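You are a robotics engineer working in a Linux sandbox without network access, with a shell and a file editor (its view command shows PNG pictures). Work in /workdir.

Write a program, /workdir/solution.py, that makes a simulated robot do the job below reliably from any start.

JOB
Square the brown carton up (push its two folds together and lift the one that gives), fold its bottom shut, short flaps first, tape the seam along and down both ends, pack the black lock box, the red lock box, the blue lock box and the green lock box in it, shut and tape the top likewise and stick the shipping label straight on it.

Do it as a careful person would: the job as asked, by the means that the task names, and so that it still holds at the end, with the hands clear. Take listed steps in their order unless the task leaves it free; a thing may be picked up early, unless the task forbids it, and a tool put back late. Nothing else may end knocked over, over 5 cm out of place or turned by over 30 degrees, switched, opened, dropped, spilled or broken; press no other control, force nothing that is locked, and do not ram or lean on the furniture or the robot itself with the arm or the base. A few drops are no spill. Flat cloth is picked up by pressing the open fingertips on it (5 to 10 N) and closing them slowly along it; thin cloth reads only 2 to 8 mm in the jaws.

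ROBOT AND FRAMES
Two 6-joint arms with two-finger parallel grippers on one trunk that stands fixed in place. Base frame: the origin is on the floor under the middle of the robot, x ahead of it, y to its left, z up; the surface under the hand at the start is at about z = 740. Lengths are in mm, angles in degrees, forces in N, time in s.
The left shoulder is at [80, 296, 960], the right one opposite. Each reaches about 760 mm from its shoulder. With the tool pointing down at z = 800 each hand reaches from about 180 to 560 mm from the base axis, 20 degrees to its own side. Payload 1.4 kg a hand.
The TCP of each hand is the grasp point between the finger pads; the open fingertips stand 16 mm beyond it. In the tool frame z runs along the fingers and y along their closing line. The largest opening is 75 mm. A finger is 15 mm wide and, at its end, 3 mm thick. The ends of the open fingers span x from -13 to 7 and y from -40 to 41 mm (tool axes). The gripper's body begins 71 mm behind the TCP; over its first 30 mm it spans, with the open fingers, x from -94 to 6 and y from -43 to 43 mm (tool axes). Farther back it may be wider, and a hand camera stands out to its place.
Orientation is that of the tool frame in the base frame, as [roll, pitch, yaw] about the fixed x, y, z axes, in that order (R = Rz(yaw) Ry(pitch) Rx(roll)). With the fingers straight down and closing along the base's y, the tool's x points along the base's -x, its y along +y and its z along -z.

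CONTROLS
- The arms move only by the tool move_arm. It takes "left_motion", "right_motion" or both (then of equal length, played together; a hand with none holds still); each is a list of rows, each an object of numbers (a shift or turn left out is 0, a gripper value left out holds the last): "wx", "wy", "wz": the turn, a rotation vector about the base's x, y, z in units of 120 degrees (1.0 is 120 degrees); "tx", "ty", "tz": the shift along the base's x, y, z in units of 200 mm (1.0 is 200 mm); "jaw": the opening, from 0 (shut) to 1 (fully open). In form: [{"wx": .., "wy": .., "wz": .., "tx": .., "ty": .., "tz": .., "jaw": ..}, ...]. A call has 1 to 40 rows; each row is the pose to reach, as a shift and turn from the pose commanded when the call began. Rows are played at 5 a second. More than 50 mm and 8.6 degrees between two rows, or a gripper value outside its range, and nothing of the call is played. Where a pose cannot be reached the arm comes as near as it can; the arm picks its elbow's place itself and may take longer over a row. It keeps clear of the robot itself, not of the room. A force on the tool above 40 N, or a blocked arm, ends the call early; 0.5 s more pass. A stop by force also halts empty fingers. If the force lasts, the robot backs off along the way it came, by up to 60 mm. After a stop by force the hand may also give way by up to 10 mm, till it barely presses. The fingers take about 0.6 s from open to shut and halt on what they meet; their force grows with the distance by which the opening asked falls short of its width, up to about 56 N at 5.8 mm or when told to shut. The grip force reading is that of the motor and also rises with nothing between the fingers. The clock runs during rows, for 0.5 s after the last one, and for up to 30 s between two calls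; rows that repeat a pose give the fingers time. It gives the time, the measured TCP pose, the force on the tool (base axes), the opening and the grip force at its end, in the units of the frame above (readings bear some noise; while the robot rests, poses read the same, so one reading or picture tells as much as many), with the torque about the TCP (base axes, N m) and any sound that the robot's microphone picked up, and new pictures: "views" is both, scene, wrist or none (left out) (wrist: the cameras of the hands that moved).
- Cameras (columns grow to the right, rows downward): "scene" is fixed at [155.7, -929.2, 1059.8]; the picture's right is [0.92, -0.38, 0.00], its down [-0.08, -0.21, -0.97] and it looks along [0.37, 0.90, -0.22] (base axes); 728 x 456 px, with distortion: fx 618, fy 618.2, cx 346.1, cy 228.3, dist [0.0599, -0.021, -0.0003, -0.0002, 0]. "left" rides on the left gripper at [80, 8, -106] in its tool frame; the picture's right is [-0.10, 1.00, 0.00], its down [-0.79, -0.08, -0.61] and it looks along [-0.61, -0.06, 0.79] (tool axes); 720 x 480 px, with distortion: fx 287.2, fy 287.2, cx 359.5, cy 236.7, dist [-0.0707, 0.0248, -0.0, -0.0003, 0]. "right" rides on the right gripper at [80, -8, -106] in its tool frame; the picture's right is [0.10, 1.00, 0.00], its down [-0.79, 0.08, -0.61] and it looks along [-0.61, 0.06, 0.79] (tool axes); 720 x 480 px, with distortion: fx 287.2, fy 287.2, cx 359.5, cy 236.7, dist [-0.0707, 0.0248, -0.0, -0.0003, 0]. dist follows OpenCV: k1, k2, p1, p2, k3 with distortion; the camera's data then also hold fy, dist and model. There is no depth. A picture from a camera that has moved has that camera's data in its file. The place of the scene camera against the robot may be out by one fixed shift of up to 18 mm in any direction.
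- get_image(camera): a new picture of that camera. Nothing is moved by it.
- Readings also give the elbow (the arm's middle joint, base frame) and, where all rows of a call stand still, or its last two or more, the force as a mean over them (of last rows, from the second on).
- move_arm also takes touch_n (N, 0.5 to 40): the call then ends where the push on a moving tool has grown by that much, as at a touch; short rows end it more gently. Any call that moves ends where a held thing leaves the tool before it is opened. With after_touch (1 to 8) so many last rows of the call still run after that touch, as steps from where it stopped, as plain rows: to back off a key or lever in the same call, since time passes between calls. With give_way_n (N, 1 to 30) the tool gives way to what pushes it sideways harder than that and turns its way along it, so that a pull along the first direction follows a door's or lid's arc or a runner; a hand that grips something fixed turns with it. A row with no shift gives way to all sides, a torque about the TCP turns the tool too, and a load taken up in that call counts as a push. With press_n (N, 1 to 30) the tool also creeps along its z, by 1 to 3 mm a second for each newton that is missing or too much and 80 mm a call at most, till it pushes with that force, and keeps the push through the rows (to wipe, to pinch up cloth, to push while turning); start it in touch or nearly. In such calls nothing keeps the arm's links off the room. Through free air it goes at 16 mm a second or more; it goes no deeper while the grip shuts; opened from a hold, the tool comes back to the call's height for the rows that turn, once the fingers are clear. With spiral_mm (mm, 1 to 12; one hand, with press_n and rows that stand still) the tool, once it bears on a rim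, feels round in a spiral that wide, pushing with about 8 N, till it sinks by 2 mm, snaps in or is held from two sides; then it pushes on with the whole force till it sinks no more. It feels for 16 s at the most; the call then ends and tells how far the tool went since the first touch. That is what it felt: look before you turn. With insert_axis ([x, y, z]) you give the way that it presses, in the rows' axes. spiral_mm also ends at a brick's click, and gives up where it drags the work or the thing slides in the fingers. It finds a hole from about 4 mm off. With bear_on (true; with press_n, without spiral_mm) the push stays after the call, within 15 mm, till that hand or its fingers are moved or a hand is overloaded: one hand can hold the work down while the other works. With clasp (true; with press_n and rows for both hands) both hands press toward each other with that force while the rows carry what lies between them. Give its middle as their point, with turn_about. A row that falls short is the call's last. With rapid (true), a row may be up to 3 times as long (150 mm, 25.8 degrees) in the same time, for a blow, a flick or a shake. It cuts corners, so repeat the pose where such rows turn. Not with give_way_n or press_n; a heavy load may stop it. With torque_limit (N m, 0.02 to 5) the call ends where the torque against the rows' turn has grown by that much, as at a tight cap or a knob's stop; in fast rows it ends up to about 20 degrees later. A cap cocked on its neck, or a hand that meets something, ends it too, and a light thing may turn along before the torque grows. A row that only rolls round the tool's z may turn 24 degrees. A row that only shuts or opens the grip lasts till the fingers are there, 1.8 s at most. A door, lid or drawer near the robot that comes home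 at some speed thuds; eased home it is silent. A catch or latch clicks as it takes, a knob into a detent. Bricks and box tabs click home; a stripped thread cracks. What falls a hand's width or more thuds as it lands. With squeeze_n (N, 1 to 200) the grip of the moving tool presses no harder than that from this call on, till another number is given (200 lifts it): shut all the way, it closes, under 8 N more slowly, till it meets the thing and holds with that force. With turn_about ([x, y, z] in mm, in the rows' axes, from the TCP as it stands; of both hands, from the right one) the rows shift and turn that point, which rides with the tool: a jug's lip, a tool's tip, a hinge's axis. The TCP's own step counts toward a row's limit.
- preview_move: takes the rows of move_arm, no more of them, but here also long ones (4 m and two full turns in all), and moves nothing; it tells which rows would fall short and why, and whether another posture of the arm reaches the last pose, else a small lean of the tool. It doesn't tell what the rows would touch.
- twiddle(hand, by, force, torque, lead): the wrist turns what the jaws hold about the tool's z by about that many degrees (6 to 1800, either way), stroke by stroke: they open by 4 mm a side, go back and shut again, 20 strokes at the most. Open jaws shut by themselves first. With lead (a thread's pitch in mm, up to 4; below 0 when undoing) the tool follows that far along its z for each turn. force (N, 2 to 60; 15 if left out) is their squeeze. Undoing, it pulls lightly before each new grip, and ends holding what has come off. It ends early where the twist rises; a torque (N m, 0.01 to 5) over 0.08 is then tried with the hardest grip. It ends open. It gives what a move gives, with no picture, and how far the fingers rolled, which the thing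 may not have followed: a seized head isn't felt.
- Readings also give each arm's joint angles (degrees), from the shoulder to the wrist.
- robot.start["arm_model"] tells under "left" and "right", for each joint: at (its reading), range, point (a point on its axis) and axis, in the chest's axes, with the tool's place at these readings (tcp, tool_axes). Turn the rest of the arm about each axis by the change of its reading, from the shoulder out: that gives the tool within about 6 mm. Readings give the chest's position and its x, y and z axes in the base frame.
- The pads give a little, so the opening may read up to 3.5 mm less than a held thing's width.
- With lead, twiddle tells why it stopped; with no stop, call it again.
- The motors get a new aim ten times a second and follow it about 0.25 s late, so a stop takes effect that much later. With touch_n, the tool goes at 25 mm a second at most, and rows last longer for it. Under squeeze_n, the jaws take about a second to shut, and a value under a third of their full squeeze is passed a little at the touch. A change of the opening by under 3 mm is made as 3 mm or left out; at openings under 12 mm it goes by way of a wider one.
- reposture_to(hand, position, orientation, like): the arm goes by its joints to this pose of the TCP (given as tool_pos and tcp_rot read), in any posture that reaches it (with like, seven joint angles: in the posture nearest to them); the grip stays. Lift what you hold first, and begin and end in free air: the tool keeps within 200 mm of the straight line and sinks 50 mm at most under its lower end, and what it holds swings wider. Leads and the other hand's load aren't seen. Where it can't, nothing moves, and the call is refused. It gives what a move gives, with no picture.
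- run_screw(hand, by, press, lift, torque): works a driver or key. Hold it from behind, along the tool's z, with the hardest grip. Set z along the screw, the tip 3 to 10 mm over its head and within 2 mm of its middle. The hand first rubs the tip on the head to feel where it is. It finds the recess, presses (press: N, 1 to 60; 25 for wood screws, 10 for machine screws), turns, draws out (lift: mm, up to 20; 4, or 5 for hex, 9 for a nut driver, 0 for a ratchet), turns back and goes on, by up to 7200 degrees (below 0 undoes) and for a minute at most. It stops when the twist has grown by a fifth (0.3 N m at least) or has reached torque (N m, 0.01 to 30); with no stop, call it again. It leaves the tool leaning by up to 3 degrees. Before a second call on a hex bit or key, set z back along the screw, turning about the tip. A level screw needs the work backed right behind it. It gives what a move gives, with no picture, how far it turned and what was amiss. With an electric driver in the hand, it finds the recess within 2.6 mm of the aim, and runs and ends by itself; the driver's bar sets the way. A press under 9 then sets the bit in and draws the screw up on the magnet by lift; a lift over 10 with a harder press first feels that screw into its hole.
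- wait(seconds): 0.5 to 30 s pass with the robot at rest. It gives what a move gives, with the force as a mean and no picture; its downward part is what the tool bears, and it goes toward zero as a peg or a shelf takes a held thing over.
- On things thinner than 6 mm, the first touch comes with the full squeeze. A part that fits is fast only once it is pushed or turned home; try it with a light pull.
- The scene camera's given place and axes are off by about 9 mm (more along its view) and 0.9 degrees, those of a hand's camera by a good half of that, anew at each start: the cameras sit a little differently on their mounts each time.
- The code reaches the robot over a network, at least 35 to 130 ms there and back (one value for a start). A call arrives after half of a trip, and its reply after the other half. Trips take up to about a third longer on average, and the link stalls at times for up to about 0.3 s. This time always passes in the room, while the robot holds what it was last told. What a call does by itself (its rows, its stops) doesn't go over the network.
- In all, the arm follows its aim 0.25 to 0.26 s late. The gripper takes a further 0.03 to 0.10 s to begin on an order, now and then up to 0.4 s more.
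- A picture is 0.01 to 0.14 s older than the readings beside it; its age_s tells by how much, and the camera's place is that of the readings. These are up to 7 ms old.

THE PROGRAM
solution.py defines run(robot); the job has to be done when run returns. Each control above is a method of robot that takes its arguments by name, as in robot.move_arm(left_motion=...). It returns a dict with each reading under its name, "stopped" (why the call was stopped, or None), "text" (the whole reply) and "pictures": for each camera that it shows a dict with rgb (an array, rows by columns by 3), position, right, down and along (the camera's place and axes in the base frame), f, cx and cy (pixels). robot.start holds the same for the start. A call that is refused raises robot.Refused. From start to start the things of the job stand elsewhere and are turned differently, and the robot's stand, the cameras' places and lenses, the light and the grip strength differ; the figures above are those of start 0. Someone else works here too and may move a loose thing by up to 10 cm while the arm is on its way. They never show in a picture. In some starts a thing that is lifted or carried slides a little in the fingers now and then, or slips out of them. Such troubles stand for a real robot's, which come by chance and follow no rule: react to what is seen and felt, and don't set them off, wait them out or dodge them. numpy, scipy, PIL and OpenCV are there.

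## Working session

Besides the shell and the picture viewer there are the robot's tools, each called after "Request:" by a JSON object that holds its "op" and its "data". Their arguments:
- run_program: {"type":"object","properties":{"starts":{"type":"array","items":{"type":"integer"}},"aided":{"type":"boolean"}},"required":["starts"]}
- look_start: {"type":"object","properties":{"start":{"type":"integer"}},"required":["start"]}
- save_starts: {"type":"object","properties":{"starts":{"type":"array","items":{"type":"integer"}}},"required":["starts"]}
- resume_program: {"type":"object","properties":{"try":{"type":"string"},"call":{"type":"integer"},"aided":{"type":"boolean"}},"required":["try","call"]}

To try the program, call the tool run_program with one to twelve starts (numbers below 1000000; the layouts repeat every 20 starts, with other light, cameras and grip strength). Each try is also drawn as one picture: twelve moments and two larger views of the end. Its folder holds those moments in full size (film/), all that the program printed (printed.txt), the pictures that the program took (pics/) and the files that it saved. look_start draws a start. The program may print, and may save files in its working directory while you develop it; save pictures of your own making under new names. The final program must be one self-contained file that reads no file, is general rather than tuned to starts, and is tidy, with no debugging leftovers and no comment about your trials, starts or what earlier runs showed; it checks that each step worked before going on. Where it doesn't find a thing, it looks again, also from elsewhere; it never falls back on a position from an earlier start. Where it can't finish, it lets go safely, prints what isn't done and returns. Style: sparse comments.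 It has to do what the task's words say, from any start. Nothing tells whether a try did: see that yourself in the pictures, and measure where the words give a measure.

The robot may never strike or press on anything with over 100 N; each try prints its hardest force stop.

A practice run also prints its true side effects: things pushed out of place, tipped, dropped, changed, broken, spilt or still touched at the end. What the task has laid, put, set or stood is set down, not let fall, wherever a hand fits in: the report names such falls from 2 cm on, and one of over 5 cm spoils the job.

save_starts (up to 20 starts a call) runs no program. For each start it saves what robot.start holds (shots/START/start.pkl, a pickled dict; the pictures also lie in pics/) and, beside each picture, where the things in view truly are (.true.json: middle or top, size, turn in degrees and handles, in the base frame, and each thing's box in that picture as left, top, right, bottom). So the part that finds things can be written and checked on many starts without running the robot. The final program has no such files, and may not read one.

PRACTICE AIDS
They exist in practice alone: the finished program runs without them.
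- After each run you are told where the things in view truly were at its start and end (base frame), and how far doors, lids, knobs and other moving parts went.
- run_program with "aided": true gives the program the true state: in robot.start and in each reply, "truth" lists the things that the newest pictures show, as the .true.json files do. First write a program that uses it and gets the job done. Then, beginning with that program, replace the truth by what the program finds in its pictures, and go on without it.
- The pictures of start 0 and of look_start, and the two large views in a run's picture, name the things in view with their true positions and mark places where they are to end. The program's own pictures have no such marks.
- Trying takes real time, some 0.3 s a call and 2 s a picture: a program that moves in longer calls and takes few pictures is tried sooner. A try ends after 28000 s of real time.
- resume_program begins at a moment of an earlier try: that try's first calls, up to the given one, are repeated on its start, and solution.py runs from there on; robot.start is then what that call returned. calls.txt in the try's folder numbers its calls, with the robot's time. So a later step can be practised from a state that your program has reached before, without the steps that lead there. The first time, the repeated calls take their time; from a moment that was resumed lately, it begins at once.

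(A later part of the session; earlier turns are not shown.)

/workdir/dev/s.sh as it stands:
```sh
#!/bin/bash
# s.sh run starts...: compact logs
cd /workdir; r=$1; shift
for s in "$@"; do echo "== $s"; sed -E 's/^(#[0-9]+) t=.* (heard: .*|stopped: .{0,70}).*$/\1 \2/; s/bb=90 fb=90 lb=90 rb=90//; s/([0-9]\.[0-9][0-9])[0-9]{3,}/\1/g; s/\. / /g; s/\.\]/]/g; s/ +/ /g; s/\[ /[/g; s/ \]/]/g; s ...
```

```bash
cd /workdir/dev; cat gun.py fold.py
```

```text
ROLLER, GUN_MASS = np.array([148., -53.5, 30.]), .44
TAPE_DEPTH = 62
WORK_GRIP = pose([-47, -19, 24], facing(0, 25, 0, 180))
GUN_BALLS = np.array([[35 + 38 * np.cos(a), 7 + 38 * np.sin(a), z, 18] for a in np.arange(0, 6.2, .63) for z in (17, 43)] +
                     [[x, -19, 29, 20] for x in (-135, -105, -75, -45)] +
                     [[x, y, z, 13] for x, y in ((148, -53.5), (126, -37), (104, -25)) for z in (13, 30, 47)])


def gun_on(S, along, up, lean):
    """The gun with its roller's axle at a place over the seam S, leaning forward from the upright."""
    along, up, lean = np.broadcast_arrays(along, up, np.asarray(lean, float))
    return S @ pose(np.stack([along, 0 * along, up], -1), turn(Y, lean) @ np.array([[0, -1, 0], [0, 0, 1], [-1, 0, 0.]])) @ pose(-ROLLER)


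def gun_ways(F, grip):
    T = F @ grip
    return np.stack([T @ pose(-65 * Z), T, shifted(T, 35 * Z)], -3)


class GunJob(Job):
    gun_used = False

    def hold_gun(self, grip):
        self.grip, self.carrying, arm = grip, 'gun', self.right
        arm.hold(grip, GUN_BALLS, [20, -8, 28], GUN_MASS)
        arm.point = apply(inv(grip), ROLLER)

    def take_gun(self, grip):
        """False where the gun is no longer where it was, or is missed."""
        there = self.arrive({'right': gun_ways(self.gun, grip)[0]}, self.find_gun, jaw={'right': 50})
        self.home = self.home if self.gun_used else self.gun
        if not there:
            return False
        way = gun_ways(self.gun, grip)
        self.go(right=way[1], speed=70, hold=1)
        self.stay('right', jaw={'right': 0}, hold=4)
        if not 18 < self.right.width < 26:
            self.stay('right', jaw={'right': 50}, hold=2)
            self.go(right=way[0], speed=100)
            return False
        self.hold_gun(grip)
        self.gun_used = True
        self.blocks = {name: b for name, b in self.blocks.items() if not name.startswith('gun')}
        self.go(right=way[2], speed=60, hold=1, views='wrist')
        self.show_gun()
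        return True

    def lay_gun(self, F):
        arm, way = self.right, gun_ways(F, self.grip)
        self.travel(right=way[2], views='wrist')
        self.show_gun()
        self.go(right=way[1], speed=40)
        self.release('right', 50)
        self.put_gun(F)
        self.go(right=way[0], speed=100)
        self.find_gun()

    def gun_places(self):
        """Places at which the gun is out of the way and can be taken for work, best first."""
        x, y, yaw = combinations(np.arange(100, 561, 20), np.arange(-680, -329, 20), np.arange(-60, 121, 10))
        F = pose(np.c_[x, y, 0 * x + TABLE], turn(Z, yaw))
        P = apply(F[:, None], GUN_BALLS[::2, :3])
        room = np.min([block_gap(P, 18, *b) for name, b in {**self.blocks, 'zone': self.zone}.items() if not name.startswith(('gun', 'table'))], 0)
        usable = (room > 20) & (self.on_table(P[:, :10]).min(1) > 20) & (self.on_table(P).min(1) > -30)
        F, bonus = F[usable], np.minimum(room, 70)[usable] / 10 - norm(F[usable, :3, 3] - self.home[:3, 3], axis=1) / 60
        return F[[i for score, i in self.ranked('right', gun_ways(F, WORK_GRIP), ('gun', 'table'), 50, bonus)]]

    def move_gun(self, places):
        x, tilt, roll = np.transpose([(-70, 0, 0), (-66, 15, 0), (-64, 30, 0), (-47, 25, 180), (-47, 10, 180), (-47, -5, 180), (-50, -20, 180)])
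        grips = pose(np.c_[x, 0 * x - 19, 0 * x + 24], facing(0, tilt, 0, roll))
        for attempt in range(4):
            found = np.reshape(self.ranked('right', gun_ways(self.gun, grips), ('gun', 'table'), 50, -np.abs(tilt) / 10), (-1, 2))
            k, j = combinations(np.arange(len(found)), np.arange(len(places)))
            score, i = found[k, 0], found[k, 1].astype(int)
            best = len(k) and self.ranked('right', gun_ways(places[j], grips[i]), ('gun', 'table'), 50, score - j / 10, count=20)
            if not best:
                raise Failed('no way to move the tape gun')
            n = best[0][1]
            print('move gun', placing(places[j[n]]), x[i[n]], tilt[i[n]], roll[i[n]], best[0][0])
            if self.take_gun(grips[i[n]]):
                return self.lay_gun(places[j[n]])
        raise Failed('the tape gun cannot be taken')

    def ready_gun(self):
        """Turns the gun on the table where the hand cannot take it for work as it lies."""
        found = self.ranked('right', gun_ways(self.gun, WORK_GRIP)[None], ('gun', 'table'), 50)
        if not found or found[0][0] < 4:
            self.move_gun(self.gun_places())

    def return_gun(self):
        x, y, yaw = combinations([0, -12, 12], [0, -12, 12], [0, -10, 10])
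        order = np.argsort(np.abs(x) + np.abs(y) + np.abs(yaw))
        for attempt in range(3):
            if near(self.gun, self.home, 25, 15):
                return
            self.move_gun((self.home @ pose(np.c_[x, y, 0 * x], turn(Z, yaw)))[order])
        raise Failed('the tape gun is not back in its place')

    def fetch_gun(self):
        for attempt in range(4):
            self.ready_gun()
            if self.take_gun(WORK_GRIP):
                return
        raise Failed('the tape gun cannot be taken')

    def roll(self, s, z, lean, force, give=0., speed=35, **options):
        """One step of the gun's roller round the carton. Contact shifts the surface's place by up to give, the readings correct the drift."""
        S, force, held = self.seam, np.asarray(force, float), self.left.tip
        change = np.abs(force - self.right.push @ S[:3, :3]) @ [1, 0, .5]
        self.go(left=self.left.goal, right=gun_on(S @ pose(self.bias + self.trim), s, z, lean) @ self.grip, speed=speed, spin=15, hold=1,
                rows=int(change), push={'right': S[:3, :3] @ force, 'left': -.75 * force[0] * S[:3, 0] - 18 * Z}, **options)
        self.seam = S @ pose((self.left.tip - held) @ S[:3, 0] * X)
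        err = apply(inv(self.seam), self.right.tip) - [s, 0, z] - self.bias
        if norm(err) < 25:
            self.bias = np.clip(self.bias + np.clip(err, -give, give) * (force != 0), -10, 10)
            self.trim = np.clip(self.trim - .6 * err * (force == 0), -12, 12)
        self.state(self.count, s, z, round(lean), 'F', self.right.exerted() @ S[:3, :3], 'err', err, 'bias', self.bias, 'trim', self.trim, 'slid', apply(inv(self.carton), self.seam[:3, 3])[1].round(1))
        self.sounds += [word for word in str(self.reply.get('heard')).split(', ') if word in ('rip', 'snap')]
        return err

    def steady(self, rights):
        """The left fingertips press the carton down beside the seam, clear of these poses of the right hand."""
        along, azimuth, tilt, roll = combinations([75, 92], np.arange(225, 276, 10), [40, 50, 60], np.arange(0, 360, 30))
        T = tip_at(apply(self.seam, np.c_[along, 0 * along - 53, 0 * along]), facing(azimuth, tilt, 0, roll))
        ways = shifted(T[:, None], np.array([30, 0])[:, None] * Z)
        score, i = np.array(self.ranked('left', ways, 'carton', 0, -tilt / 10, count=400)).T
        i = i.astype(int)
        with self.left.supposing(push=-18 * Z), self.right.supposing(push=0 * Z):
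            gap = np.min([self.arm_gap(T[i], right[None], (0, None)) for right in rights], 0)
        k = np.argmax(np.minimum(gap, 20) + score / 3)
        print('steady', gap[k], score[k], along[i[k]], azimuth[i[k]], tilt[i[k]], roll[i[k]])
        self.go(left=shifted(self.left.goal, 25 * Z), push={'left': 0 * Z}, speed=50)
        self.travel(left=ways[i[k], 0], jaw={'left': 0})
        self.go(left=shifted(T[i[k]], 2 * Z), speed=50)
        self.go(left=T[i[k]], speed=5, push={'left': -14 * Z})
        self.state(self.count, 'steady', self.left.exerted(), apply(inv(self.seam), self.left.tip))

    def tape(self):
        """Up one end, along the seam and down the other, where leaning back brings the blade onto the tape. False where the strip is not whole."""
        self.seam = self.carton @ pose((TALL / 2 + 2) * Z, turn(Z, 90))
        self.bias, self.trim, self.sounds = -4.5 * Z, np.zeros(3), []
        self.travel(right=gun_on(self.seam, -160, -55, 0) @ self.grip, views='wrist')
        self.roll(-140, -TAPE_DEPTH, 0, 0 * X)
        self.roll(-134, -TAPE_DEPTH, 0, 0 * X)
        self.roll(-127, -TAPE_DEPTH, 0, 1.5 * X, 8)
        for z, give in ((-TAPE_DEPTH, 3), (-45, 1), (-28, 1)):
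            self.roll(-125, z, 0, 5.5 * X, give)
        begun, self.sounds = 'rip' in self.sounds, []
        if self.roll(-125, -11, 0, 5.5 * X)[0] < 10:
            self.roll(-126, -10, 1, 0 * X)
            self.roll(-124, 20, 2, 0 * X)
            self.roll(-100, 20, 4, 0 * X)
            self.roll(-98, 13, 5, -2 * Z, 8)
        stops = np.array([-98, -75, -50, -35, -20, 10, 40, 70, 96])
        leans = np.interp(stops, [-100, -20, 100], [5, 10, 39])
        gaps = self.arm_gap(self.left.goal[None], gun_on(self.seam, stops, 12, leans) @ self.grip)
        print('gaps', gaps)
        for k, (s, lean) in enumerate(zip(stops, leans)):
            if k == np.clip(np.argmax(gaps < 8), 3, 5):
                self.steady(gun_on(self.seam @ pose(self.bias + self.trim), [60, 108, 134, 125, 128], [12, 17, 5, -62, -62], [30, 42, 45, 47, 31]) @ self.grip)
            self.roll(s, 12, lean, -6 * Z, 2)
        self.roll(108, 17, 42, 0 * X)
        self.bias[0] = 0
        for attempt in range(3):
            self.roll(135, 14, 44, 0 * X)
            if self.roll(136, -11, 46, 0 * X)[2] < 10:
                break
            self.seam, self.trim[2] = self.seam @ pose(10 * X), 0
        self.roll(126, -11, 47, -1.5 * X, 8)
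        for z in (-11, -28):
            self.roll(125, z, 47, -6 * X, 2)
        whole, self.sounds = begun and 'snap' not in self.sounds and len(self.sounds) > 6, []
        for z in (-45, -TAPE_DEPTH):
            self.roll(125, z, 47, -6 * X, 2)
        whole &= 'rip' in self.sounds
        for s, lean in ((125, 41), (126, 36), (128, 31)):
            self.roll(s, -TAPE_DEPTH, lean, -5 * X)
            if self.sounds[-1:] == ['snap']:
                break
        self.roll(135, -TAPE_DEPTH, lean, 0 * X)
        self.go(right=gun_on(self.seam, [160, 160], [-55, 40], [38, 25]) @ self.grip)
        self.go(left=self.above('left', 30), push={'left': 0 * Z}, speed=60)
        return whole


SHORT_STEPS = np.array([-22, -22, 0, 20, 35, 50, 70, 90, 105, 118])
LONG_STEPS = np.array([-15, -15, 0, 15, 30, 44, 58, 74, 90])
PINCH_STEPS = np.array([0, 15, 27, 38, 45, 52])
HOLD_STEPS, HOLD_WIDTH = np.array([10, 10, 28, 45, 60, 75, 90]), 40
SPREAD = 70
FOOT = np.array([-52, 0, -16.5])
SHORT_FLAPS = ('carton inside', 'carton flap 090', 'carton flap 270')


class FoldJob(GunJob):
    def set_flaps(self, *flaps):
        self.put_carton(self.carton, flaps, self.below)

    def flap_ways(self, side, angles, along, both=False):
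        """Ways of pushing a flap through these angles with the shut fingertips, or both spread along it, and how good each is."""
        inward, sideways, roll, change = combinations(np.arange(-40, 41, 10), [0] if both else np.arange(-45, 46, 15),
                                                      np.arange(0, 360, 180 if both else 30), [0, .5])
        lean = 1 - change[:, None] * np.clip(angles / angles[-1], 0, 1)
        R = turn(Y, inward[:, None] * lean) @ turn(X, sideways[:, None] * lean) @ (DOWN @ turn(Z, roll))[:, None]
        ways = self.on_flap(side, angles, along, self.carton[:3, :3] @ turn(Z, side) @ R)
        ways[:, 0, 2, 3] += 45
        self.info = np.c_[inward, sideways, roll, change]
        return ways, -np.abs(inward - 25 + angles[2]) / 6 - np.abs(sideways) / 15

    def foot_ways(self, side):
        """Ways of pressing both short flaps down with the long edge of the fingers, leaving room for one long flap."""
        lean, way_round, skew, x = combinations(np.arange(-40, 41, 10), [90, -90], [-20, -10, 0, 10, 20], [-10, -20, -30])
        R = turn(Y, lean) @ turn(Z, way_round + skew) @ DOWN @ turn(Y, 34)
        feet = self.carton @ pose(R=turn(Z, side)) @ tip_at(x[:, None] * X + (TALL / 2 - 8) * Z, R, FOOT)
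        self.info = np.c_[lean, way_round, skew, x]
        return shifted(feet[:, None], np.array([95, 45, 0, 0, 0, 0, 30, 95])[:, None] * Z), -np.abs(lean) / 10 - np.abs(skew) / 10

    def pinch_ways(self, side):
        """Ways of taking a flap by a corner, turning it inward and letting it go."""
        end, y, swing, roll = combinations([1, -1], [70, 80, 90, 98], np.arange(30, 81, 10), [90, -90])
        grips = pose(np.c_[0 * y, end * y, 0 * y + 56], turn(X, -end * swing) @ DOWN @ turn(Z, roll))
        ways = self.carton @ flap_pose(side, np.r_[0, PINCH_STEPS, PINCH_STEPS[2]]) @ grips[:, None]
        ways[:, [0, -1]] = ways[:, [0, -1]] @ pose(-65 * Z)
        self.info = np.c_[end, y, swing, roll]
        return ways, -np.abs(y - 80) / 10

    def hold_ways(self, side):
        """Ways of pressing the last flap down and holding both, a finger on either side of the seam."""
        tilt, way_round, y = combinations(np.arange(20, 61, 5), [90, -90], [40, 50, 60, 70, 80])
        R = self.carton[:3, :3] @ turn(-X, tilt) @ turn(Z, way_round) @ DOWN
        tips = apply(self.carton @ flap_pose(side, HOLD_STEPS), [3.5, 0, 55]) - (HOLD_WIDTH / 2 + 1.5) * self.carton[:3, :3] @ heading(side)
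        tips[0, 2] += 45
        self.hinfo = np.c_[tilt, way_round, y]
        return tip_at(tips + y[:, None, None] * self.carton[:3, 1], R[:, None], [0, 0, 15]), -np.abs(tilt - 45) / 10 - y / 3

    def plan_long(self):
        options, flaps = [], self.flaps.values()
        for side in (0, 180):
            ways, bonus = self.pinch_ways(side); wi = self.info
            feet, ease = self.foot_ways(side); fi = self.info
            self.set_flaps(-5, 98, -5, 98)
            ranks = {'left': self.ranked('left', ways, ('carton inside', f'carton flap {side:03}'), 4, bonus, most=6, count=80)}
            self.set_flaps(*np.roll([42, 90, -10, 90], side // 90))
            ranks['right'] = self.ranked('right', feet, SHORT_FLAPS, 0, ease, most=8, count=40)
            score, i, j = self.pair({'right': feet, 'left': ways[:, [0, 1, 1, 2, 3, 4, 4, 4]]}, ranks)
            if i is not None:
                options.append((score, side, ways[i], feet[j], wi[i], fi[j]))
        self.set_flaps(*flaps)
        return sorted(options, key=lambda o: -o[0])

    def bear(self, side, angle, force):
        return -force * (self.carton @ flap_pose(side, angle))[:3, 0]

    def plan_short(self):
        ways, ranks, info = {}, {}, {}
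        for h, side in zip(HANDS, (90, 270)):
            ways[h], bonus = self.flap_ways(side, SHORT_STEPS, 0, h == 'left')
            ranks[h] = self.ranked(h, ways[h], SHORT_FLAPS, SPREAD * (h == 'left'), bonus, count=60)
            info[h] = self.info
        score, i, j = self.pair(ways, ranks, (SPREAD, 0))
        if i is None:
            raise Failed('no room to fold the short flaps')
        print('short', score, info['left'][i], info['right'][j])
        return {'left': ways['left'][i], 'right': ways['right'][j]}

    def fold_short(self):
        """Both short flaps are pushed over at once, so that the forces cancel; spread fingers keep the walls square."""
        for attempt in range(4):
            ways = self.plan_short()
            at = lambda k: {h: ways[h][k] for h in HANDS}
            if self.arrive(at(0), self.find_carton, jaw={'left': SPREAD, 'right': 0}):
                break
        else:
            raise Failed('the carton does not stay in its place')
        self.go(**at(1), speed=80)
        self.go(**at(2), speed=40)
        for k, force in enumerate((4.5, 4.5, 4.5, 3.5, 2.5, 2.5, 2.5), 3):
            push = {h: self.bear(side, SHORT_STEPS[k], force) for h, side in zip(HANDS, (90, 270))}
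            self.go(**at(k), speed=45, push=push, hold=1 + 15 * (k == len(SHORT_STEPS) - 1))
            self.state(self.count, SHORT_STEPS[k], *[apply(inv(self.arms[h].goal), self.arms[h].tip) - TIP for h in HANDS], self.left.exerted(), self.right.exerted())
        self.go(**at([8, 7, 6]), speed=70, push={h: 0 * Z for h in HANDS})
        self.go(**{h: self.above(h, 60) for h in HANDS})
        self.set_flaps(0, 70, 0, 70)
        self.find_carton()

    def fold_long(self):
        """The right hand keeps the short flaps down while the left turns a long one over them; then the last one follows."""
        for attempt in range(4):
            options = self.plan_long()
            if not options:
                raise Failed('no room to fold the long flaps')
            score, side, pinch, foot = options[0][:4]
            print(score, side, *options[0][4:])
            if self.arrive({'left': pinch[0], 'right': foot[0]}, self.find_carton, jaw={'right': 0, 'left': 30}):
                break
        else:
            raise Failed('the carton does not stay in its place')
        self.right.point = FOOT
        self.go(left=pinch[1], right=foot[1], speed=60)
        self.go(left=pinch[1], right=foot[2], speed=40, push={'right': -4 * Z}, jaw={'left': 0}, squeeze_n=40, hold=2)
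        self.state(self.count, 'foot', self.right.exerted())
        self.go(left=pinch[2:5], spin=20, push={'left': -3 * Z}, hold=1)
        self.go(right=foot[-1], speed=80, push={'right': 0 * Z})
        self.right.point = TIP
        self.go(left=pinch[5:7], spin=20)
        self.state(self.count, 'turned')
        self.set_flaps(*np.roll([PINCH_STEPS[-1], 88, 0, 88], side // 90))
        way, hold = self.plan_last(side)
        self.push_last(180 - side, way)
        self.go(left=pinch[5:2:-1], spin=25, push={'left': 0 * Z})
        self.stay('left', jaw={'left': 26}, hold=2)
        self.go(left=pinch[7], speed=60)
        self.state(self.count, 'let go')
        self.set_flaps(*np.roll([28, 90, 90, 90], side // 90))
        self.hold_shut(side, self.carton @ hold)
        self.go(right=self.above('right', 60), push={'right': 0 * Z})
        self.state(self.count, 'held', self.left.exerted())
        self.find_carton(hands=('right',))

    def plan_last(self, side):
        """In the carton's frame: the right fingertips' way on the flap opposite, and the left ones' way to hold both down."""
        other = 180 - side
        y = np.interp(LONG_STEPS, [45, 90], [0, 1])
        ways, bonus = zip(*[self.flap_ways(other, LONG_STEPS, (a + (b - a) * y) * (1 - other / 90)) for a, b in ((20, -20), (0, -20), (-20, -35))])
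        ways, bonus = np.concatenate(ways), np.concatenate([b - 2 * k for k, b in enumerate(bonus)])
        ranks = {'right': self.ranked('right', ways, SHORT_FLAPS + (f'carton flap {other:03}', f'carton wall {other}'), 0, bonus, False, 8, 120)}
        holds, bonus = self.hold_ways(side)
        ranks['left'] = self.ranked('left', holds, 'carton', HOLD_WIDTH, bonus)
        score, i, j = self.pair({'left': holds, 'right': ways[:, [-1] * len(HOLD_STEPS)]}, ranks, (HOLD_WIDTH, 0))
        if i is None:
            raise Failed('no room to fold the last flap')
        print('last', score, self.hinfo[i], self.info[j % len(self.info)], j // len(self.info))
        return inv(self.carton) @ ways[j], inv(self.carton) @ holds[i]

    def push_last(self, side, way):
        """The fingertips stay a little ahead of the flap and press harder where it lags. The left hand's pinch tells how the carton yields."""
        pinch, force, k = self.left.goal, 7., 3
        grip, across = apply(inv(self.carton), self.left.tip), self.carton[:3, 0] @ self.left.now[:3, :3]
        self.travel(right=self.carton @ way[0])
        self.go(right=self.carton @ way[1], speed=80)
        self.go(right=self.carton @ way[2], speed=40)
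        for step in range(12):
            push = self.bear(side, LONG_STEPS[k], force)
            self.go(left=pinch, right=self.carton @ way[k], speed=45, push={'right': push, 'left': -push * [1, 1, 0] - 3 * Z}, hold=1)
            K = place([*self.left.tip[:2], bearing(self.left.now[:3, :3] @ across)], self.carton[2, 3]) @ pose(grip * [-1, -1, 0])
            self.put_carton(K, self.flaps.values(), self.below)
            x, y, z = apply(inv(self.carton @ flap_pose(side, LONG_STEPS[k])), apply(self.right.now, [-1.5, 0, 12]))
            lag = np.degrees(np.arctan2(x - 6, z))
            self.state(self.count, LONG_STEPS[k], 'lag', round(lag), 'r', round(z), round(force, 1), placing(self.carton), self.left.exerted(), self.right.exerted())
            force = np.clip(force + lag / 6, 6, 12)
            k += lag < 8
            if k == len(way):
                return self.stay('right', push={'right': -10 * Z})
        raise Failed('the last flap does not fold')

    def is_shut(self):
        return min(self.flaps.values()) > 80

    def press_shut(self):
        ways, bonus = self.hold_ways(0)
        ways = shifted(ways[:, -1:], np.array([40, 0])[:, None] * Z)
        found = self.ranked('left', ways, 'carton', HOLD_WIDTH, bonus)
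        if not found:
            raise Failed('the carton is out of reach')
        self.park('right')
        self.travel(left=ways[found[0][1], 0], jaw={'left': HOLD_WIDTH})
        self.go(left=ways[found[0][1], 1], speed=30, push={'left': -15 * Z}, hold=2)

    def hold_shut(self, side, way):
        self.travel(left=way[0], jaw={'left': HOLD_WIDTH})
        self.go(left=way[1:3], speed=60)
        for k, force in enumerate((3.5, 6, 6.5), 3):
            self.go(left=way[k], speed=45, push={'left': self.bear(side, HOLD_STEPS[k], force)})
            self.state(self.count, self.left.exerted())
        self.go(left=way[-1], speed=30, push={'left': -15 * Z}, hold=2)
        self.set_flaps(90, 90, 90, 90)
```

```bash
cd /workdir/dev; cat label.py rig.py; cat dr.sh; cat e50.py
```

```text
LABEL_BAR, LABEL_FREE = -28., 99.
LABEL_BALLS = np.array([[x, y, z, 14] for x in (-26, 0, 26) for y, z in ((12, 0), (38, -3), (62, -8), (85, -15), (70, -35))])


def tab(F, y, z, pitch):
    """The label's held end over the frame F, pointing down by pitch."""
    y, z, pitch = np.broadcast_arrays(y, z, np.asarray(pitch, float))
    return F @ pose(np.stack([0 * y, y, z], -1), turn(-X, pitch))


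class LabelJob(PackJob):
    labelled = False

    def find_label(self, views=()):
        F = self.label
        spot = lambda views: LABEL_TOP.spot(views, placing(F), (.8, 200), turns=np.arange(-60, 61, 7.5))
        self.put_label(place(self.find('label', apply(F, 75 * Z), spot, views, HANDS, 260.)))
        return near(F, self.label, 6, 3)

    def label_place(self):
        return self.carton @ pose([-32, 0, TALL / 2 + 2], turn(Z, 180))

    def plan_label(self):
        """The left hand's grip on the label's free end, and its way in and up again."""
        pitch, swing, up = (a[:, None] for a in combinations(np.arange(0, 41, 5), np.arange(-50, 51, 10), [1, -1]))
        grips = tip_at(0 * Z, turn(Z, swing) @ np.array([axes(Y, y=s * Z) for s in up[:, 0]])[:, None])
        pinch = tab(self.label @ pose(75 * Z), LABEL_BAR, 0, pitch) @ pose((57 - LABEL_FREE - LABEL_BAR) * Y) @ grips
        peel = tab(self.label @ pose(75 * Z), [-37, -22, -7, -7], [11, 44, 76, 125], pitch + (30 - pitch) * [.3, 1, 1, 1]) @ grips
        ways = np.concatenate([shifted(pinch @ pose(-50 * Z), -pitch[..., None] / 4 * Z), shifted(pinch, -pitch[..., None] / 4 * Z), pinch, peel], 1)
        stick = tab(self.label_place(), [-10, -32], [120, 8], 30) @ grips
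        ease = np.minimum(self.left.room(stick).min(1), 10) * 2 - pitch[:, 0] / 4 - np.abs(swing[:, 0]) / 8 - 20
        found = self.ranked('left', ways, ('label', 'table', *COLOURS), 40, ease, most=6)
        if not found:
            raise Failed('the label is out of reach')
        i = found[0][1]
        self.info = found[0][0], pitch[i, 0], swing[i, 0], up[i, 0]
        return grips[i, 0], ways[i]

    def take_label(self):
        """Pinches the end that stands out from the feeder and peels the label off."""
        arm = self.left
        self.park('right')
        self.find_label()
        self.grip, way = self.plan_label()
        print('label', self.info)
        self.travel(left=way[0], jaw={'left': 40})
        self.go(left=way[1], speed=50, hold=1)
        self.go(left=way[2], rows=5, jaw={'left': 0}, hold=4)
        self.go(left=way[3:], speed=30, hold=1, views='wrist')
        self.show_label()
        arm.hold(self.grip, LABEL_BALLS)
        self.carrying = 'label'
        del self.blocks['label']

    def check_label(self):
        """Looks from above how the label sits in the fingers. False where it sits otherwise than was thought."""
        F = self.left.now @ inv(self.grip)

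        def spot(views):
            with self.left.supposing(held=NOTHING):
                view = self.seen()[0]
            slips = [[x, y, 0, 0, 0, yaw] for x in (0, -8, 8) for y in (0, -10) for yaw in (0, -8, 8, -16, 16)]
            seen, share, length = HELD_LABEL.carried(view, F, [6, 6, 2, 4, 1.5, 10], slips)
            print('   in hand label', placing(inv(F) @ seen), round(share, 2), round(length))
            return place(placing(inv(F) @ seen) * [1, 0, 1], 0) if share > .7 and length > 180 else None

        slip = self.find('label', apply(F, 50 * Y), spot, (), ('right',), 230.)
        self.grip = inv(slip) @ self.grip
        self.left.hold(self.grip, LABEL_BALLS)
        return near(slip, pose(), 10, 4)

    def plan_dabs(self, G, left):
        """How the right hand stands to press the label down, its fingers spread across it."""
        lean, side, way_round = combinations(np.arange(-10, 51, 10), [-8, -4, 0, 4, 8], [90, -90])
        R = G[:3, :3] @ turn(-X, lean) @ turn(Y, side) @ turn(Z, way_round) @ DOWN
        ways = tip_at(apply(G, [[0, 50, 40], [0, 50, 0], [0, 20, 0], [0, -54, 0], [0, -54, 20]]), R[:, None])
        found = self.ranked('right', ways, 'carton', 60, -np.abs(side) - np.abs(lean - 15) / 10)
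        if not found:
            raise Failed('the label cannot be pressed on')
        with self.left.supposing(held=NOTHING):
            score, i = max((score + min(self.arm_gap(left, ways[i, 2], (0, 60)), 15), i) for score, i in found)
        print('dabs', score, lean[i], side[i], way_round[i])
        return R[i]

    def dab(self, G, R, places, stay=False):
        for y in places:
            T = tip_at(apply(G, y * Y), R)
            self.go(right=shifted(T, 8 * Z), speed=70)
            self.go(right=T, rows=4, push={'right': -7 * Z}, hold=1)
            if not (stay and y == places[-1]):
                self.go(right=shifted(T, 8 * Z), rows=2, push={'right': 0 * Z})

    def stick_label(self):
        """The label's far end lands first and is pressed on; the left hand slips out, and the rest is pressed on."""
        for attempt in range(4):
            self.travel(left=tab(self.label_place(), -10, 90, 30) @ self.grip, hold=1)
            self.show_label()
            if self.check_label() & self.find_carton(self.seen(), ('right',)):
                break
        G = self.label_place()
        way = tab(G, [-10, -10, -21, -27, -30, -32], [80, 61, 45, 30, 18, 10], 30) @ self.grip
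        R = self.plan_dabs(G, way[-1])
        self.go(left=way[0], speed=50, hold=1)
        self.go(left=way[1:], speed=25, hold=1)
        self.show_label()
        self.left.drop()
        self.travel(right=tip_at(apply(G, [0, 50, 40]), R), jaw={'right': 44})
        self.dab(G, R, (50, 35, 20), True)
        self.go(left=shifted(way[-1], 4 * Z), jaw={'left': 10}, hold=3)
        self.go(left=shifted(way[-1], 4 * Z - 45 * G[:3, 1]), speed=25)
        self.carrying, self.labelled = None, True
        self.go(left=self.above('left', 50) @ pose(-40 * Z), right=shifted(self.right.goal, 8 * Z), push={'right': 0 * Z})
        self.dab(G, R, (7, -6, -19, -32, -45))
        self.go(right=self.above('right', 50))

    def smooth_label(self):
        """Looks where the label lies and presses it on all over."""
        self.park('left')
        G = self.label_place()
        spot = lambda views: STUCK_LABEL.spot(views, placing(G), (.7, 150), 40, np.arange(-15, 16, 5))
        L = place(self.find('label', G[:3, 3], spot, (), ('right',), 230.), G[2, 3])
        print('   stuck', placing(inv(G) @ L), [(round(f[1], 2), round(f[2])) for f in STUCK_LABEL.fits])
        self.show_label()
        R = self.plan_dabs(L, self.left.goal)
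        self.travel(right=tip_at(apply(L, [0, 50, 40]), R), jaw={'right': 56})
        self.dab(L, R, np.linspace(50, -50, 7))
        self.stay('right', jaw={'right': 14})
        self.dab(L, R, np.linspace(-50, 50, 8))
        self.go(right=self.above('right', 50), views='wrist')
        self.show_label()
        if not near(G, L, 40, 8):
            print('The label is not straight.')

    def put_label_on(self):
        if not self.labelled:
            if self.carrying is None:
                self.take_label()
            self.stick_label()
        self.smooth_label()


import pickle, time, copy, threading, os
np.set_printoptions(precision=1, suppress=True, linewidth=200, legacy='1.25')
_out = open('out.txt', 'a', buffering=1)
_print = print
LIMIT = [1500]


def _watch():
    while time.process_time() < LIMIT[0]:
        time.sleep(5)
    _print('watchdog', flush=True)
    os._exit(3)


threading.Thread(target=_watch, daemon=True).start()


def print(*a, **k):
    _print(*a, file=_out)


class Dev:
    """Logging and resuming."""
    quiet = False

    def resume(self, src=None, cal=None):
        self.log, self.shots = [], {}
        if src and os.path.exists(f'/workdir/runs/{src}/log2.pkl'):
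            self.log = [l for l in pickle.load(open(f'/workdir/runs/{src}/log2.pkl', 'rb')) if l['reply']['time'] <= self.reply['time'] + .01]
            for h in HANDS:
                self.arms[h].__dict__.update(copy.deepcopy(self.log[-1]['arms'][h]))
            self.__dict__.update(copy.deepcopy(self.log[-1].get('memo', {})))
            self.count = self.log[-1]['n']
        elif src:
            old = [l for l in pickle.load(open(f'/workdir/runs/{src}/log.pkl', 'rb')) if l[2]['time'] <= self.reply['time'] + .01]
            self.count = old[-1][0]
            for h in HANDS:
                arm = self.arms[h]
                arm.aim = old[-1][1][h]
                arm.lead = ik(h, arm.aim)[0] - arm.q
        else:
            self.count = 0
        if cal:
            for h, p in pickle.load(open(f'/workdir/dev/{cal}.pkl', 'rb')).items():
                self.arms[h].par = p
        Body.take(self, self.reply)
        self.blocks.update(FURNITURE)
        self.__dict__.setdefault('known', {}).update({t['name']: t for t in self.reply.get('truth', [])})
        self.t0 = time.time()
        print('resumed', self.count, self.reply['time'])
        return self

    def take(self, reply):
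        before = {h: self.arms[h].read for h in HANDS}
        Body.take(self, reply)
        self.count += 1
        for t in reply.get('truth', []):
            was = self.__dict__.setdefault('known', {}).get(t['name'])
            if was and 'pivot' not in t and 'inside' not in t['name'] and norm(np.subtract(t['centre'], was['centre'])) > 9 and not any(s in t['name'] for s in (str(self.carrying), 'label' * (self.left.load is not None) or '?')):
                print('   MOVED', self.count, t['name'], np.subtract(t['centre'], was['centre']), round(wrap(t.get('yaw', 0) - was.get('yaw', 0))), t.get('tilt'))
        self.__dict__.setdefault('known', {}).update({t['name']: t for t in reply.get('truth', [])})
        extra = [k + ': ' + str(v) for k, v in reply.items() if v and not any(s in k for s in (
            'tool_pos', 'tcp_rot', 'force', 'torque', 'width', 'joint', 'elbow', 'chest', 'text', 'time', 'truth', 'pictures'))]
        s = f"#{self.count} t={reply['time']} ({time.time() - self.t0:.0f})"
        for h, a in self.arms.items():
            if apart(before[h], a.read)[0] > .25 or np.any(a.push):
                p = apply(a.now, a.point)
                s += f" | {h[0]} {p} err {p - apply(a.goal, a.point)} F {a.exerted()} w {a.width}"
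        if not self.quiet or extra:
            print(s, *extra)
        memo = {k: v for k, v in self.__dict__.items() if k in getattr(self, 'MEMO', ())}
        self.log.append({'n': self.count, 'arms': {h: copy.deepcopy(a.__dict__) for h, a in self.arms.items()}, 'memo': copy.deepcopy(memo),
                         'reply': {k: v for k, v in reply.items() if k not in ('pictures', 'text')}})
        for h in reply.get('pictures') or {}:
            if h in HANDS:
                self.shots[self.count, h] = {k: v for k, v in self.view(h).__dict__.items() if k not in ('rgb', 'free')} | {'width': self.arms[h].width}
                cv2.imwrite(f'c{self.count:03d}_{h}.png', reply['pictures'][h]['rgb'][..., 2::-1])
            else:
                cv2.imwrite(f'c{self.count:03d}_{h}.png', reply['pictures'][h]['rgb'][..., 2::-1])

    def save(self):
        pickle.dump(self.log, open('log2.pkl', 'wb'))
        pickle.dump(self.shots, open('shots.pkl', 'wb'))

    def truth(self):
        return {t['name'].replace('brown carton ', ''): t for t in self.reply.get('truth', [])}

    def carton_true(self, end='bottom'):
        T, P, Q = self.truth(), [], []
        s = 1 if end == 'bottom' else -1
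        for n, t in T.items():
            w = n.split()
            if n == 'brown carton':
                P.append([-76.5, 0, 0]); Q.append(t['centre'])
            elif 'pivot' in t and w[0] in ('front', 'back', 'left', 'right'):
                c = {'front': [-76.5, 0, 46], 'back': [76.5, 0, 46], 'left': [0, 111.5, 42], 'right': [0, -111.5, 42]}[w[0]]
                P.append([c[0], c[1], c[2] * {'wall': 0, 'bottom': 1, 'top': -1}[w[1]]]); Q.append(t['centre' if w[1] == 'wall' else 'pivot'])
        if len(P) < 3:
            return None
        P, Q = np.array(P, float) * [s, 1, s], np.array(Q, float)
        R = Rotation.align_vectors(Q - Q.mean(0), P - P.mean(0))[0].as_matrix()
        return pose(Q.mean(0) - R @ P.mean(0), R)

    def state(self, *a):
        T, K = self.truth(), self.carton_true()
        print('    ', *a, K is not None and f"K {K[:3, 3]} yaw {bearing(K[:3, 1]) - 90:.1f}" + (f" z {K[:3, 2].round(2).tolist()}" if abs(K[2, 2]) < .9995 else ''),
              *[''.join(w[0] for w in k.split()[:2]) + '=' + str(round(t['now'])) for k, t in sorted(T.items()) if 'now' in t and (abs(t['now']) > 2.5 and k not in ('back wall', 'left wall'))])


class Rig(Dev, Packer):
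    MEMO = ("seam", "bias", "trim", "end", "grip", "flaps", "below", 'carton', 'blocks', 'gun', 'boxes', 'label', 'notes', 'start', 'known', 'top', 'flat', 'shear',
            'leaflet', 'home', 'work', 'gauge', 'rest', 'todo', 'packed', 'zone', 'carrying', 'gun_used', 'stage', 'sounds', 'labelled')

    def survey(self):
        super().survey()
        self.frame()
        self.stay('left', 'right')

    def frame(self):
        """Turn and shift from the true frame into the calibrated one, from the things as first found."""
        P, Q = [], []
        for n, F in [(c + ' lock box', B) for c, B in self.boxes.items()] + [('shipping label', self.label), ('brown carton', self.flat), ('blue tape gun', self.gun)]:
            if n in self.known:
                P.append([*self.known[n]['centre'][:2], 0]); Q.append([*F[:2, 3], 0])
        P, Q = np.array(P), np.array(Q)
        R = turn(Z, rotvec(Rotation.align_vectors(Q - Q.mean(0), P - P.mean(0))[0].as_matrix())[2] * 0 + np.degrees(np.arctan2(np.cross(P - P.mean(0), Q - Q.mean(0))[:, 2].sum(), ((P - P.mean(0)) * (Q - Q.mean(0))).sum())))
        self.gauge = pose(Q.mean(0) - R @ P.mean(0), R)
        print('gauge', round(bearing(R[:, 0]), 2), (Q - P).mean(0)[:2], 'left over', np.abs(apply(self.gauge, P) - Q).max())

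    def against(self, name, F, shape, offset=0, period=360):
        t = {t['name']: t for t in self.reply.get('truth', [])}.get(name)
        fits = [(round(f[1], 2), round(f[2])) for f in getattr(shape, 'fits', [])]
        e = t and placing(F) - placing(self.gauge @ place([*t['centre'][:2], t['yaw'] + offset]))
        print('  found', self.count, name, placing(F), fits, 'err', t and np.r_[e[:2], wrap(e[2], period)], (t or {}).get('tilt') or '')

    def find_flat(self, *a, **k):
        r = super().find_flat(*a, **k); self.against('brown carton', self.flat, FLAT_CARTON, 90); return r

    def find_gun(self, *a, **k):
        r = super().find_gun(*a, **k); 'gauge' in self.__dict__ and self.against('blue tape gun', self.gun, GUN); return r

    def find_box(self, c, *a, **k):
        r = super().find_box(c, *a, **k); self.against(c + ' lock box', self.boxes[c], BOX_TOP, 0, 180); return r

    def find_carton(self, *a, **k):
        r = super().find_carton(*a, **k)
        K, C = self.carton_true(getattr(self, 'end', 'bottom')), self.carton
        K = K is not None and self.gauge @ K
        print('  found', self.count, 'carton', C[:3, 3], round(bearing(C[:3, 1]) - 90, 1), 'shear', round(self.shear, 1), np.array(list(self.flaps.values())).round(),
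              [(round(f[1], 2), round(f[2])) for f in self.shape.fits], 'err', K is not False and np.r_[(C - K)[:3, 3], wrap(bearing(C[:3, 1]) - bearing(K[:3, 1]), 180)])
        self.state()
        return r

    def show_box(self, h, colour):
        t = self.truth().get(colour + ' lock box')
        B = self.arms[h].now @ inv(self.grip)
        print('   box', self.count, colour, self.arms[h].width, t and ('err', apply(B, 18 * Z) - apply(self.gauge, t['centre']), round(wrap(bearing(B[:3, 0]) - t['yaw'] - bearing(self.gauge[:3, 0]), 180), 1), t['tilt']), 'F', self.arms[h].exerted())

    def show_gun(self):
        t = self.truth().get('blue tape gun')
        F = self.right.now @ inv(self.grip)
        print('   gun', self.count, self.right.width, t and ('err', apply(F, 29 * Z) - apply(self.gauge, t['centre']), round(wrap(bearing(F[:3, 0]) - t['yaw'] - bearing(self.gauge[:3, 0])), 1), t['tilt']), 'F', self.right.exerted())

    def show_label(self):
        t, G = self.truth().get('shipping label'), self.label_place()
        print('   label', self.count, self.left.width, t and (apply(inv(G) @ self.gauge, t['centre']), round(wrap(t['yaw'] + bearing(self.gauge[:3, 0]) - bearing(G[:3, 0]), 180), 1), t['tilt'], np.array(t['foot_top_z']) - G[2, 3]), 'F', self.left.exerted() @ G[:3, :3])

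    def show_packed(self):
        K, T = self.carton_true('top'), self.truth()
        at = lambda K, F: np.r_[(inv(K) @ F)[:2, 3], wrap(bearing((inv(K) @ F)[:3, 0]) - 90, 180)]
        K = K is not None and (K if K[:3, 0] @ self.carton[:3, 0] > 0 else K @ pose(R=turn(Z, 180)))
        for c in self.packed:
            t = T.get(c + ' lock box')
            print('   packed', c, at(self.carton, self.boxes[c]), 'true', t and K is not False and (at(K, place([*t['centre'][:2], t['yaw']])), t['centre'][2], t['tilt']))

    def wall_angle(self):
        return 180 - self.truth()['back wall']['now']


def run(robot):
    g = Rig(robot).resume(*SRC)
    try:
        main(g)
    except Failed as e:
        print('FAILED', e)
    except Exception:
        import traceback
        print(traceback.format_exc())
    finally:
        g.save()
#!/bin/bash
# dr.sh call code run...: dry runs, two at a time
cd /workdir; n=$1; code=$2; shift; shift
printf '%s\n' "$@" | xargs -P 2 -I{} sh -c "timeout 270 python3 dev/dry.py {} $n \"$code\" > /tmp/dry_{}.txt 2>&1"
for r in "$@"; do echo == $r; sed -E 's/([0-9]\.[0-9])[0-9]{4,}/\1/g; s/ +/ /g; s/\[ /[/g; s/\. / /g' /tmp/dry_$r.txt | grep -v "^resumed\|^walls\|in hand" | cut -c1-${W:-150}; done


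SRC = (None, None)


def main(g):
    g.quiet = True
    g.work_through()
```

```bash
cd /workdir; cat dev/lib.py; T=14 W=260 dev/s.sh 074 100; ls runs/074_start100/c36*; G="#17[0-9]|#18|TROUBLE|move|found|slot|box" T=30 W=330 dev/s.sh 074 121
```

```text
import pickle, json, glob, sys, os
exec(open('/workdir/dev/core.py').read()); exec(open('/workdir/dev/vision.py').read()); exec(open('/workdir/dev/sight.py').read())
np.set_printoptions(precision=1, suppress=True, linewidth=200)
def arms_of(par):
    A={h:ArmModel(h) for h in HANDS}
    for h in HANDS: A[h].par=par[h]
    return A
def load_views(f, arms=None):
    out=[]
    for d in pickle.load(open(f,'rb')):
        v=View.__new__(View); v.__dict__.update(d)
        if arms and v.hand: v.T=arms[v.hand].camera(v.read,v.told)
        out.append(v)
    return out
def truth0(s):
    T={}
    for c in ['scene','left','right']:
        for t in json.load(open(f'/workdir/shots/{s%20}/pics/000_{c}.true.json'))['things']: T[t['name']]=t
    return T
def mosaic(views,z,step=1.,lo=(50,-700),hi=(950,560)):
    G=level_grid(z,step,lo,hi); S=[v.sample(G) for v in views]
    I=np.array([np.where(m[...,None],a,np.nan) for a,m in S],np.float32)
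    import warnings; warnings.simplefilter('ignore')
    return np.nan_to_num(np.nanmedian(I,0)).astype(np.uint8), G
exec(open('/workdir/dev/space.py').read()); exec(open('/workdir/dev/motion.py').read())
def shots(run):
    out={}
    for (n,h),d in pickle.load(open(f'/workdir/runs/{run}/shots.pkl','rb')).items():
        f=f'/workdir/runs/{run}/c{n:03d}_{h}.png'
        if not os.path.exists(f): continue
        v=View.__new__(View); v.__dict__.update(d)
        v.rgb=np.ascontiguousarray(cv2.imread(f)[...,::-1]); v.free=np.full(v.rgb.shape[:2],255,np.uint8)
        v.hide(v.read,finger_hulls(d['width']),7); v.free[355:]=0
        out[n,h[0]]=v
    return out
def logs(run):
    return {l['n']:l for l in pickle.load(open(f'/workdir/runs/{run}/log2.pkl','rb'))}
def plane(v,T,xr,yr,step=.25,tick=10,label=''):
    x,y=np.meshgrid(np.arange(xr[0],xr[1],step),np.arange(yr[1],yr[0],-step))
    im=v.sample(apply(T,np.dstack([x,y,0*x])))[0][...,::-1].copy()
    o=im.copy()
    for a in range(int(np.ceil(xr[0]/tick))*tick,xr[1],tick):
        u=int((a-xr[0])/step); cv2.line(o,(u,0),(u,o.shape[0]),(255,255,0),1)
    for a in range(int(np.ceil(yr[0]/tick))*tick,yr[1],tick):
        u=int((yr[1]-a)/step); cv2.line(o,(0,u),(o.shape[1],u),(255,255,0),1)
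    im=cv2.addWeighted(im,.8,o,.2,0)
    for a in range(int(np.ceil(xr[0]/tick/2))*tick*2,xr[1],tick*2): cv2.putText(im,str(a),(int((a-xr[0])/step)+1,10),0,.35,(0,255,255),1)
    for a in range(int(np.ceil(yr[0]/tick/2))*tick*2,yr[1],tick*2): cv2.putText(im,str(a),(0,int((yr[1]-a)/step)-1),0,.35,(0,255,255),1)
    cv2.putText(im,label,(30,im.shape[0]-6),0,.5,(0,255,255),1)
    return im
def sheet(ims,cols,out='/workdir/v/m.png'):
    H=max(i.shape[0] for i in ims); W=max(i.shape[1] for i in ims)
    M=np.zeros(((len(ims)+cols-1)//cols*H,cols*W,3),np.uint8)
    for k,i in enumerate(ims):
        r,c=divmod(k,cols); M[r*H:r*H+i.shape[0],c*W:c*W+i.shape[1]]=i
    cv2.imwrite(out,M)
class NoRobot:
    start={'left_tool_pos':[317,236,955],'left_tcp_rot':[180,0,180],'right_tool_pos':[317,-99,961],'right_tcp_rot':[180,0,180]}
def model():
    b=Body(NoRobot)
    for a in b.arms.values(): a.par[:]=0; a.par[12:18]=ArmModel.MEAN[12:18]
    return b
for _f in ('find','boxes','job','gun','fold','pack','label','main'): exec(open(f'/workdir/dev/{_f}.py').read())
def job():
    b=Packer(NoRobot)
    for a in b.arms.values(): a.par[:]=0; a.par[12:18]=ArmModel.MEAN[12:18]
    return b
def true_carton(l,end='bottom'):
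    s=open('/workdir/dev/rig.py').read(); ns=dict(globals())
    exec('class D:\n'+s[s.index('    def truth(self)'):s.index('    def state(self')],ns)
    d=ns['D'](); d.reply=l['reply']; return d.carton_true(end)
def draw(im,v,pts,col=(0,255,255),closed=True):
    pts=np.asarray(pts,float); pts=np.r_[pts,pts[:1]] if closed else pts
    for a,b in zip(pts[:-1],pts[1:]):
        u=v.project(np.linspace(a,b,12)); u=u[u[:,0]>-5e3]
        if len(u)>1: cv2.polylines(im,[(u*16).astype(np.int32)],False,col,1,cv2.LINE_AA,4)
def draw_carton(im,v,K,flaps=(0,0,0,0),col=(0,255,255)):
    for side,a in zip(SIDES,flaps):
        h=(LONG if side%180==0 else WIDE)/2
        draw(im,v,apply(K@flap_pose(side,a),[[0,2-h,0],[0,2-h,FLAP],[0,h-2,FLAP],[0,h-2,0]]),col)
        draw(im,v,apply(K@flap_pose(side,0),[[0,-h,0],[0,-h,-TALL],[0,h,-TALL],[0,h,0]]),col)
def draw_box(im,v,B,col=(255,0,255)):
    draw(im,v,apply(B,[[x*47.5,y*28,36] for x,y in ((1,1),(1,-1),(-1,-1),(-1,1))]),col)
== 100
STEP 8 putting the tape gun back 354 860.3 121
move gun [469.4 -414.3 14.9] -70 0 0 30.0
 stays [-2.7 -1.3 -0.8] 0.84 747
 found 355 gun [457.3 -422.7 67.8] [(0.84, 747)] err [-2.1 2.5 -0.1] 
 gun 358 21.8 ('err', array([-3.9, 3.3, 1.9]), 0.1, 0) F [0.2 0.1 -0.4]
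 gun 359 21.8 ('err', array([3.1, 2 , 0.9]), 0.1, 1) F [-0.2 -0.1 0.8]
 found 364 gun [466.1 -412 14.5] [(0.96, 1083)] err [-0.2 3.2 -0.3] 
STEP 9 labelling 364 878.1 121
TROUBLE with labelling: the label cannot be found 368
STEP 9 labelling 374 903.2 123
TROUBLE with labelling: the label cannot be found 377
STEP 9 labelling 383 927.0 124
TROUBLE with labelling: the label cannot be found 386
Not done: labelling, clearing the hands
runs/074_start100/c364_right.png
runs/074_start100/c366_left.png
runs/074_start100/c366_right.png
runs/074_start100/c367_left.png
runs/074_start100/c367_right.png
runs/074_start100/c368_left.png
runs/074_start100/c368_right.png
== 121
move gun [360 -360 -60] -70 0 0 30.0
 found 45 gun [393.4 -357.3 5.8] [(0.89, 651)] err [0.8 2.7 0.7] 
 found 54 gun [357.6 -363 -59.9] [(0.97, 1088)] err [2 0.9 1.1] 
 found 55 carton [410.4 -92.4 860.5] 39.1 shear -2.7 [-1 -2 -2 -1] [(0.9, 2830)] err [1.7 0.7 -0.6 1.2]
 found 56 carton [410.4 -92.4 860.5] 39.1 shear -2.7 [-1 -2 -2 -1] [(0.87, 2211)] err [1.4 0.7 -0.7 1.1]
 found 68 carton [407.5 -93.1 860.5] 40.3 shear -2.0 [-1 66 -3 72] [(0.89, 3115)] err [1.4 0 -0.7 1]
 found 69 carton [407.5 -93.1 860.5] 40.3 shear -2.0 [-1 66 -3 72] [(0.89, 1774)] err [1.4 0 -0.7 1]
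 found 95 carton [412.1 -95.6 860.5] 42.5 shear 1.8 [90 90 90 90] [(0.98, 1834)] err [-0.1 -0 -0.8 0.1]
 found 96 gun [357.6 -363 -59.9] [(0.95, 648)] err [2 0.9 1.1] 
 found 143 gun [359.8 -370.4 -55.1] [(0.99, 1089)] err [2.2 1.5 -0.1] 
 found 144 carton [402.9 -85.7 860.5] 40.4 shear 2.4 [88 90 88 90] [(0.83, 3277)] err [-1.2 1.5 -0.7 -0.9]
 found 145 carton [402.9 -85.7 860.5] 40.4 shear 2.4 [88 90 88 90] [(0.83, 1392)] err [-1.2 1.9 -0.8 -0.7]
 found 152 carton [439.7 -69.1 818.2] 40.9 shear -2.5 [-1 -0 -1 -2] [(0.96, 2469)] err [-1.3 0.8 -0 -0]
 found 154 carton [439.7 -69.1 818.2] 40.9 shear -2.5 [-1 -0 -1 -2] [(0.91, 1152)] err [-3 1.2 -0.2 -0.6]
 found 162 carton [417.6 -99.3 787.5] 40.3 shear -3.9 [-1 -2 0 0] [(0.84, 3255)] err [1.1 -0.4 0.4 2]
STEP 6 packing the boxes 162 422.1 71
move black left 30.0 0 [335 140 -20]
 found 164 black [269.5 164 75.6] [(1.0, 260)] err [0.2 -1 -0.4] 
 box 167 black 54.9 ('err', array([-1.2, -0.5, -0.7]), -0.2, 0) F [-0.1 0.1 0.3]
 box 168 black 54.9 ('err', array([-1.2, -0.6, -0.7]), 0.1, 0) F [-0.2 -0.3 -0.5]
 found 172 black [333.2 141.4 -20.1] [(1.0, 260)] err [-1.1 -0.6 -0.1] 
#174 t=455.9 (959) | l [243.3 330.4 974.2] err [-2.4 0.4 -0.2] F [0.1 -0.2 0.3] w 75.0 | r [315.5 143.9 829] err [2.6 -4.9 10.3] F [-0.1 1.1 0] w 75.0 right hand out of reach, approached as far as the arm can: row 21 (row 21: the arm would meet the other arm; short by 9.0 mm and 3.0 degrees)
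TROUBLE with packing the boxes: an arm fell short of its aim 174
STEP 6 packing the boxes 180 468.5 75
#181 t=474.7 (979) | l [245.9 329.5 975.2] err [0.2 -0.5 0.7] F [0.3 0.1 -1] w 75.0 | r [313.8 145.3 820.4] err [0.9 -3.5 1.8] F [-0.3 0.2 0.2] w 75.0 right hand out of reach, approached as far as the arm can: row 22 (row 22: the arm would meet the other arm; short by 9.0 mm and 3.0 degrees)
TROUBLE with packing the boxes: an arm fell short of its aim 181
STEP 6 packing the boxes 187 487.2 76
#188 t=493.4 (999) | l [243.3 327.4 973.3] err [-2.4 -2.6 -1.2] F [-0 0.5 1] w 75.0 | r [319.3 140.3 830.7] err [6.4 -8.6 12.1] F [-0.9 1.6 0.5] w 75.0 right hand out of reach, approached as far as the arm can: row 22 (row 22: the arm would meet the other arm; short by 18.0 mm and 5.0 degrees)
TROUBLE with packing the boxes: an arm fell short of its aim 188
Not done: packing the boxes, folding and taping the top, putting the tape gun back, labelling, clearing the hands
```

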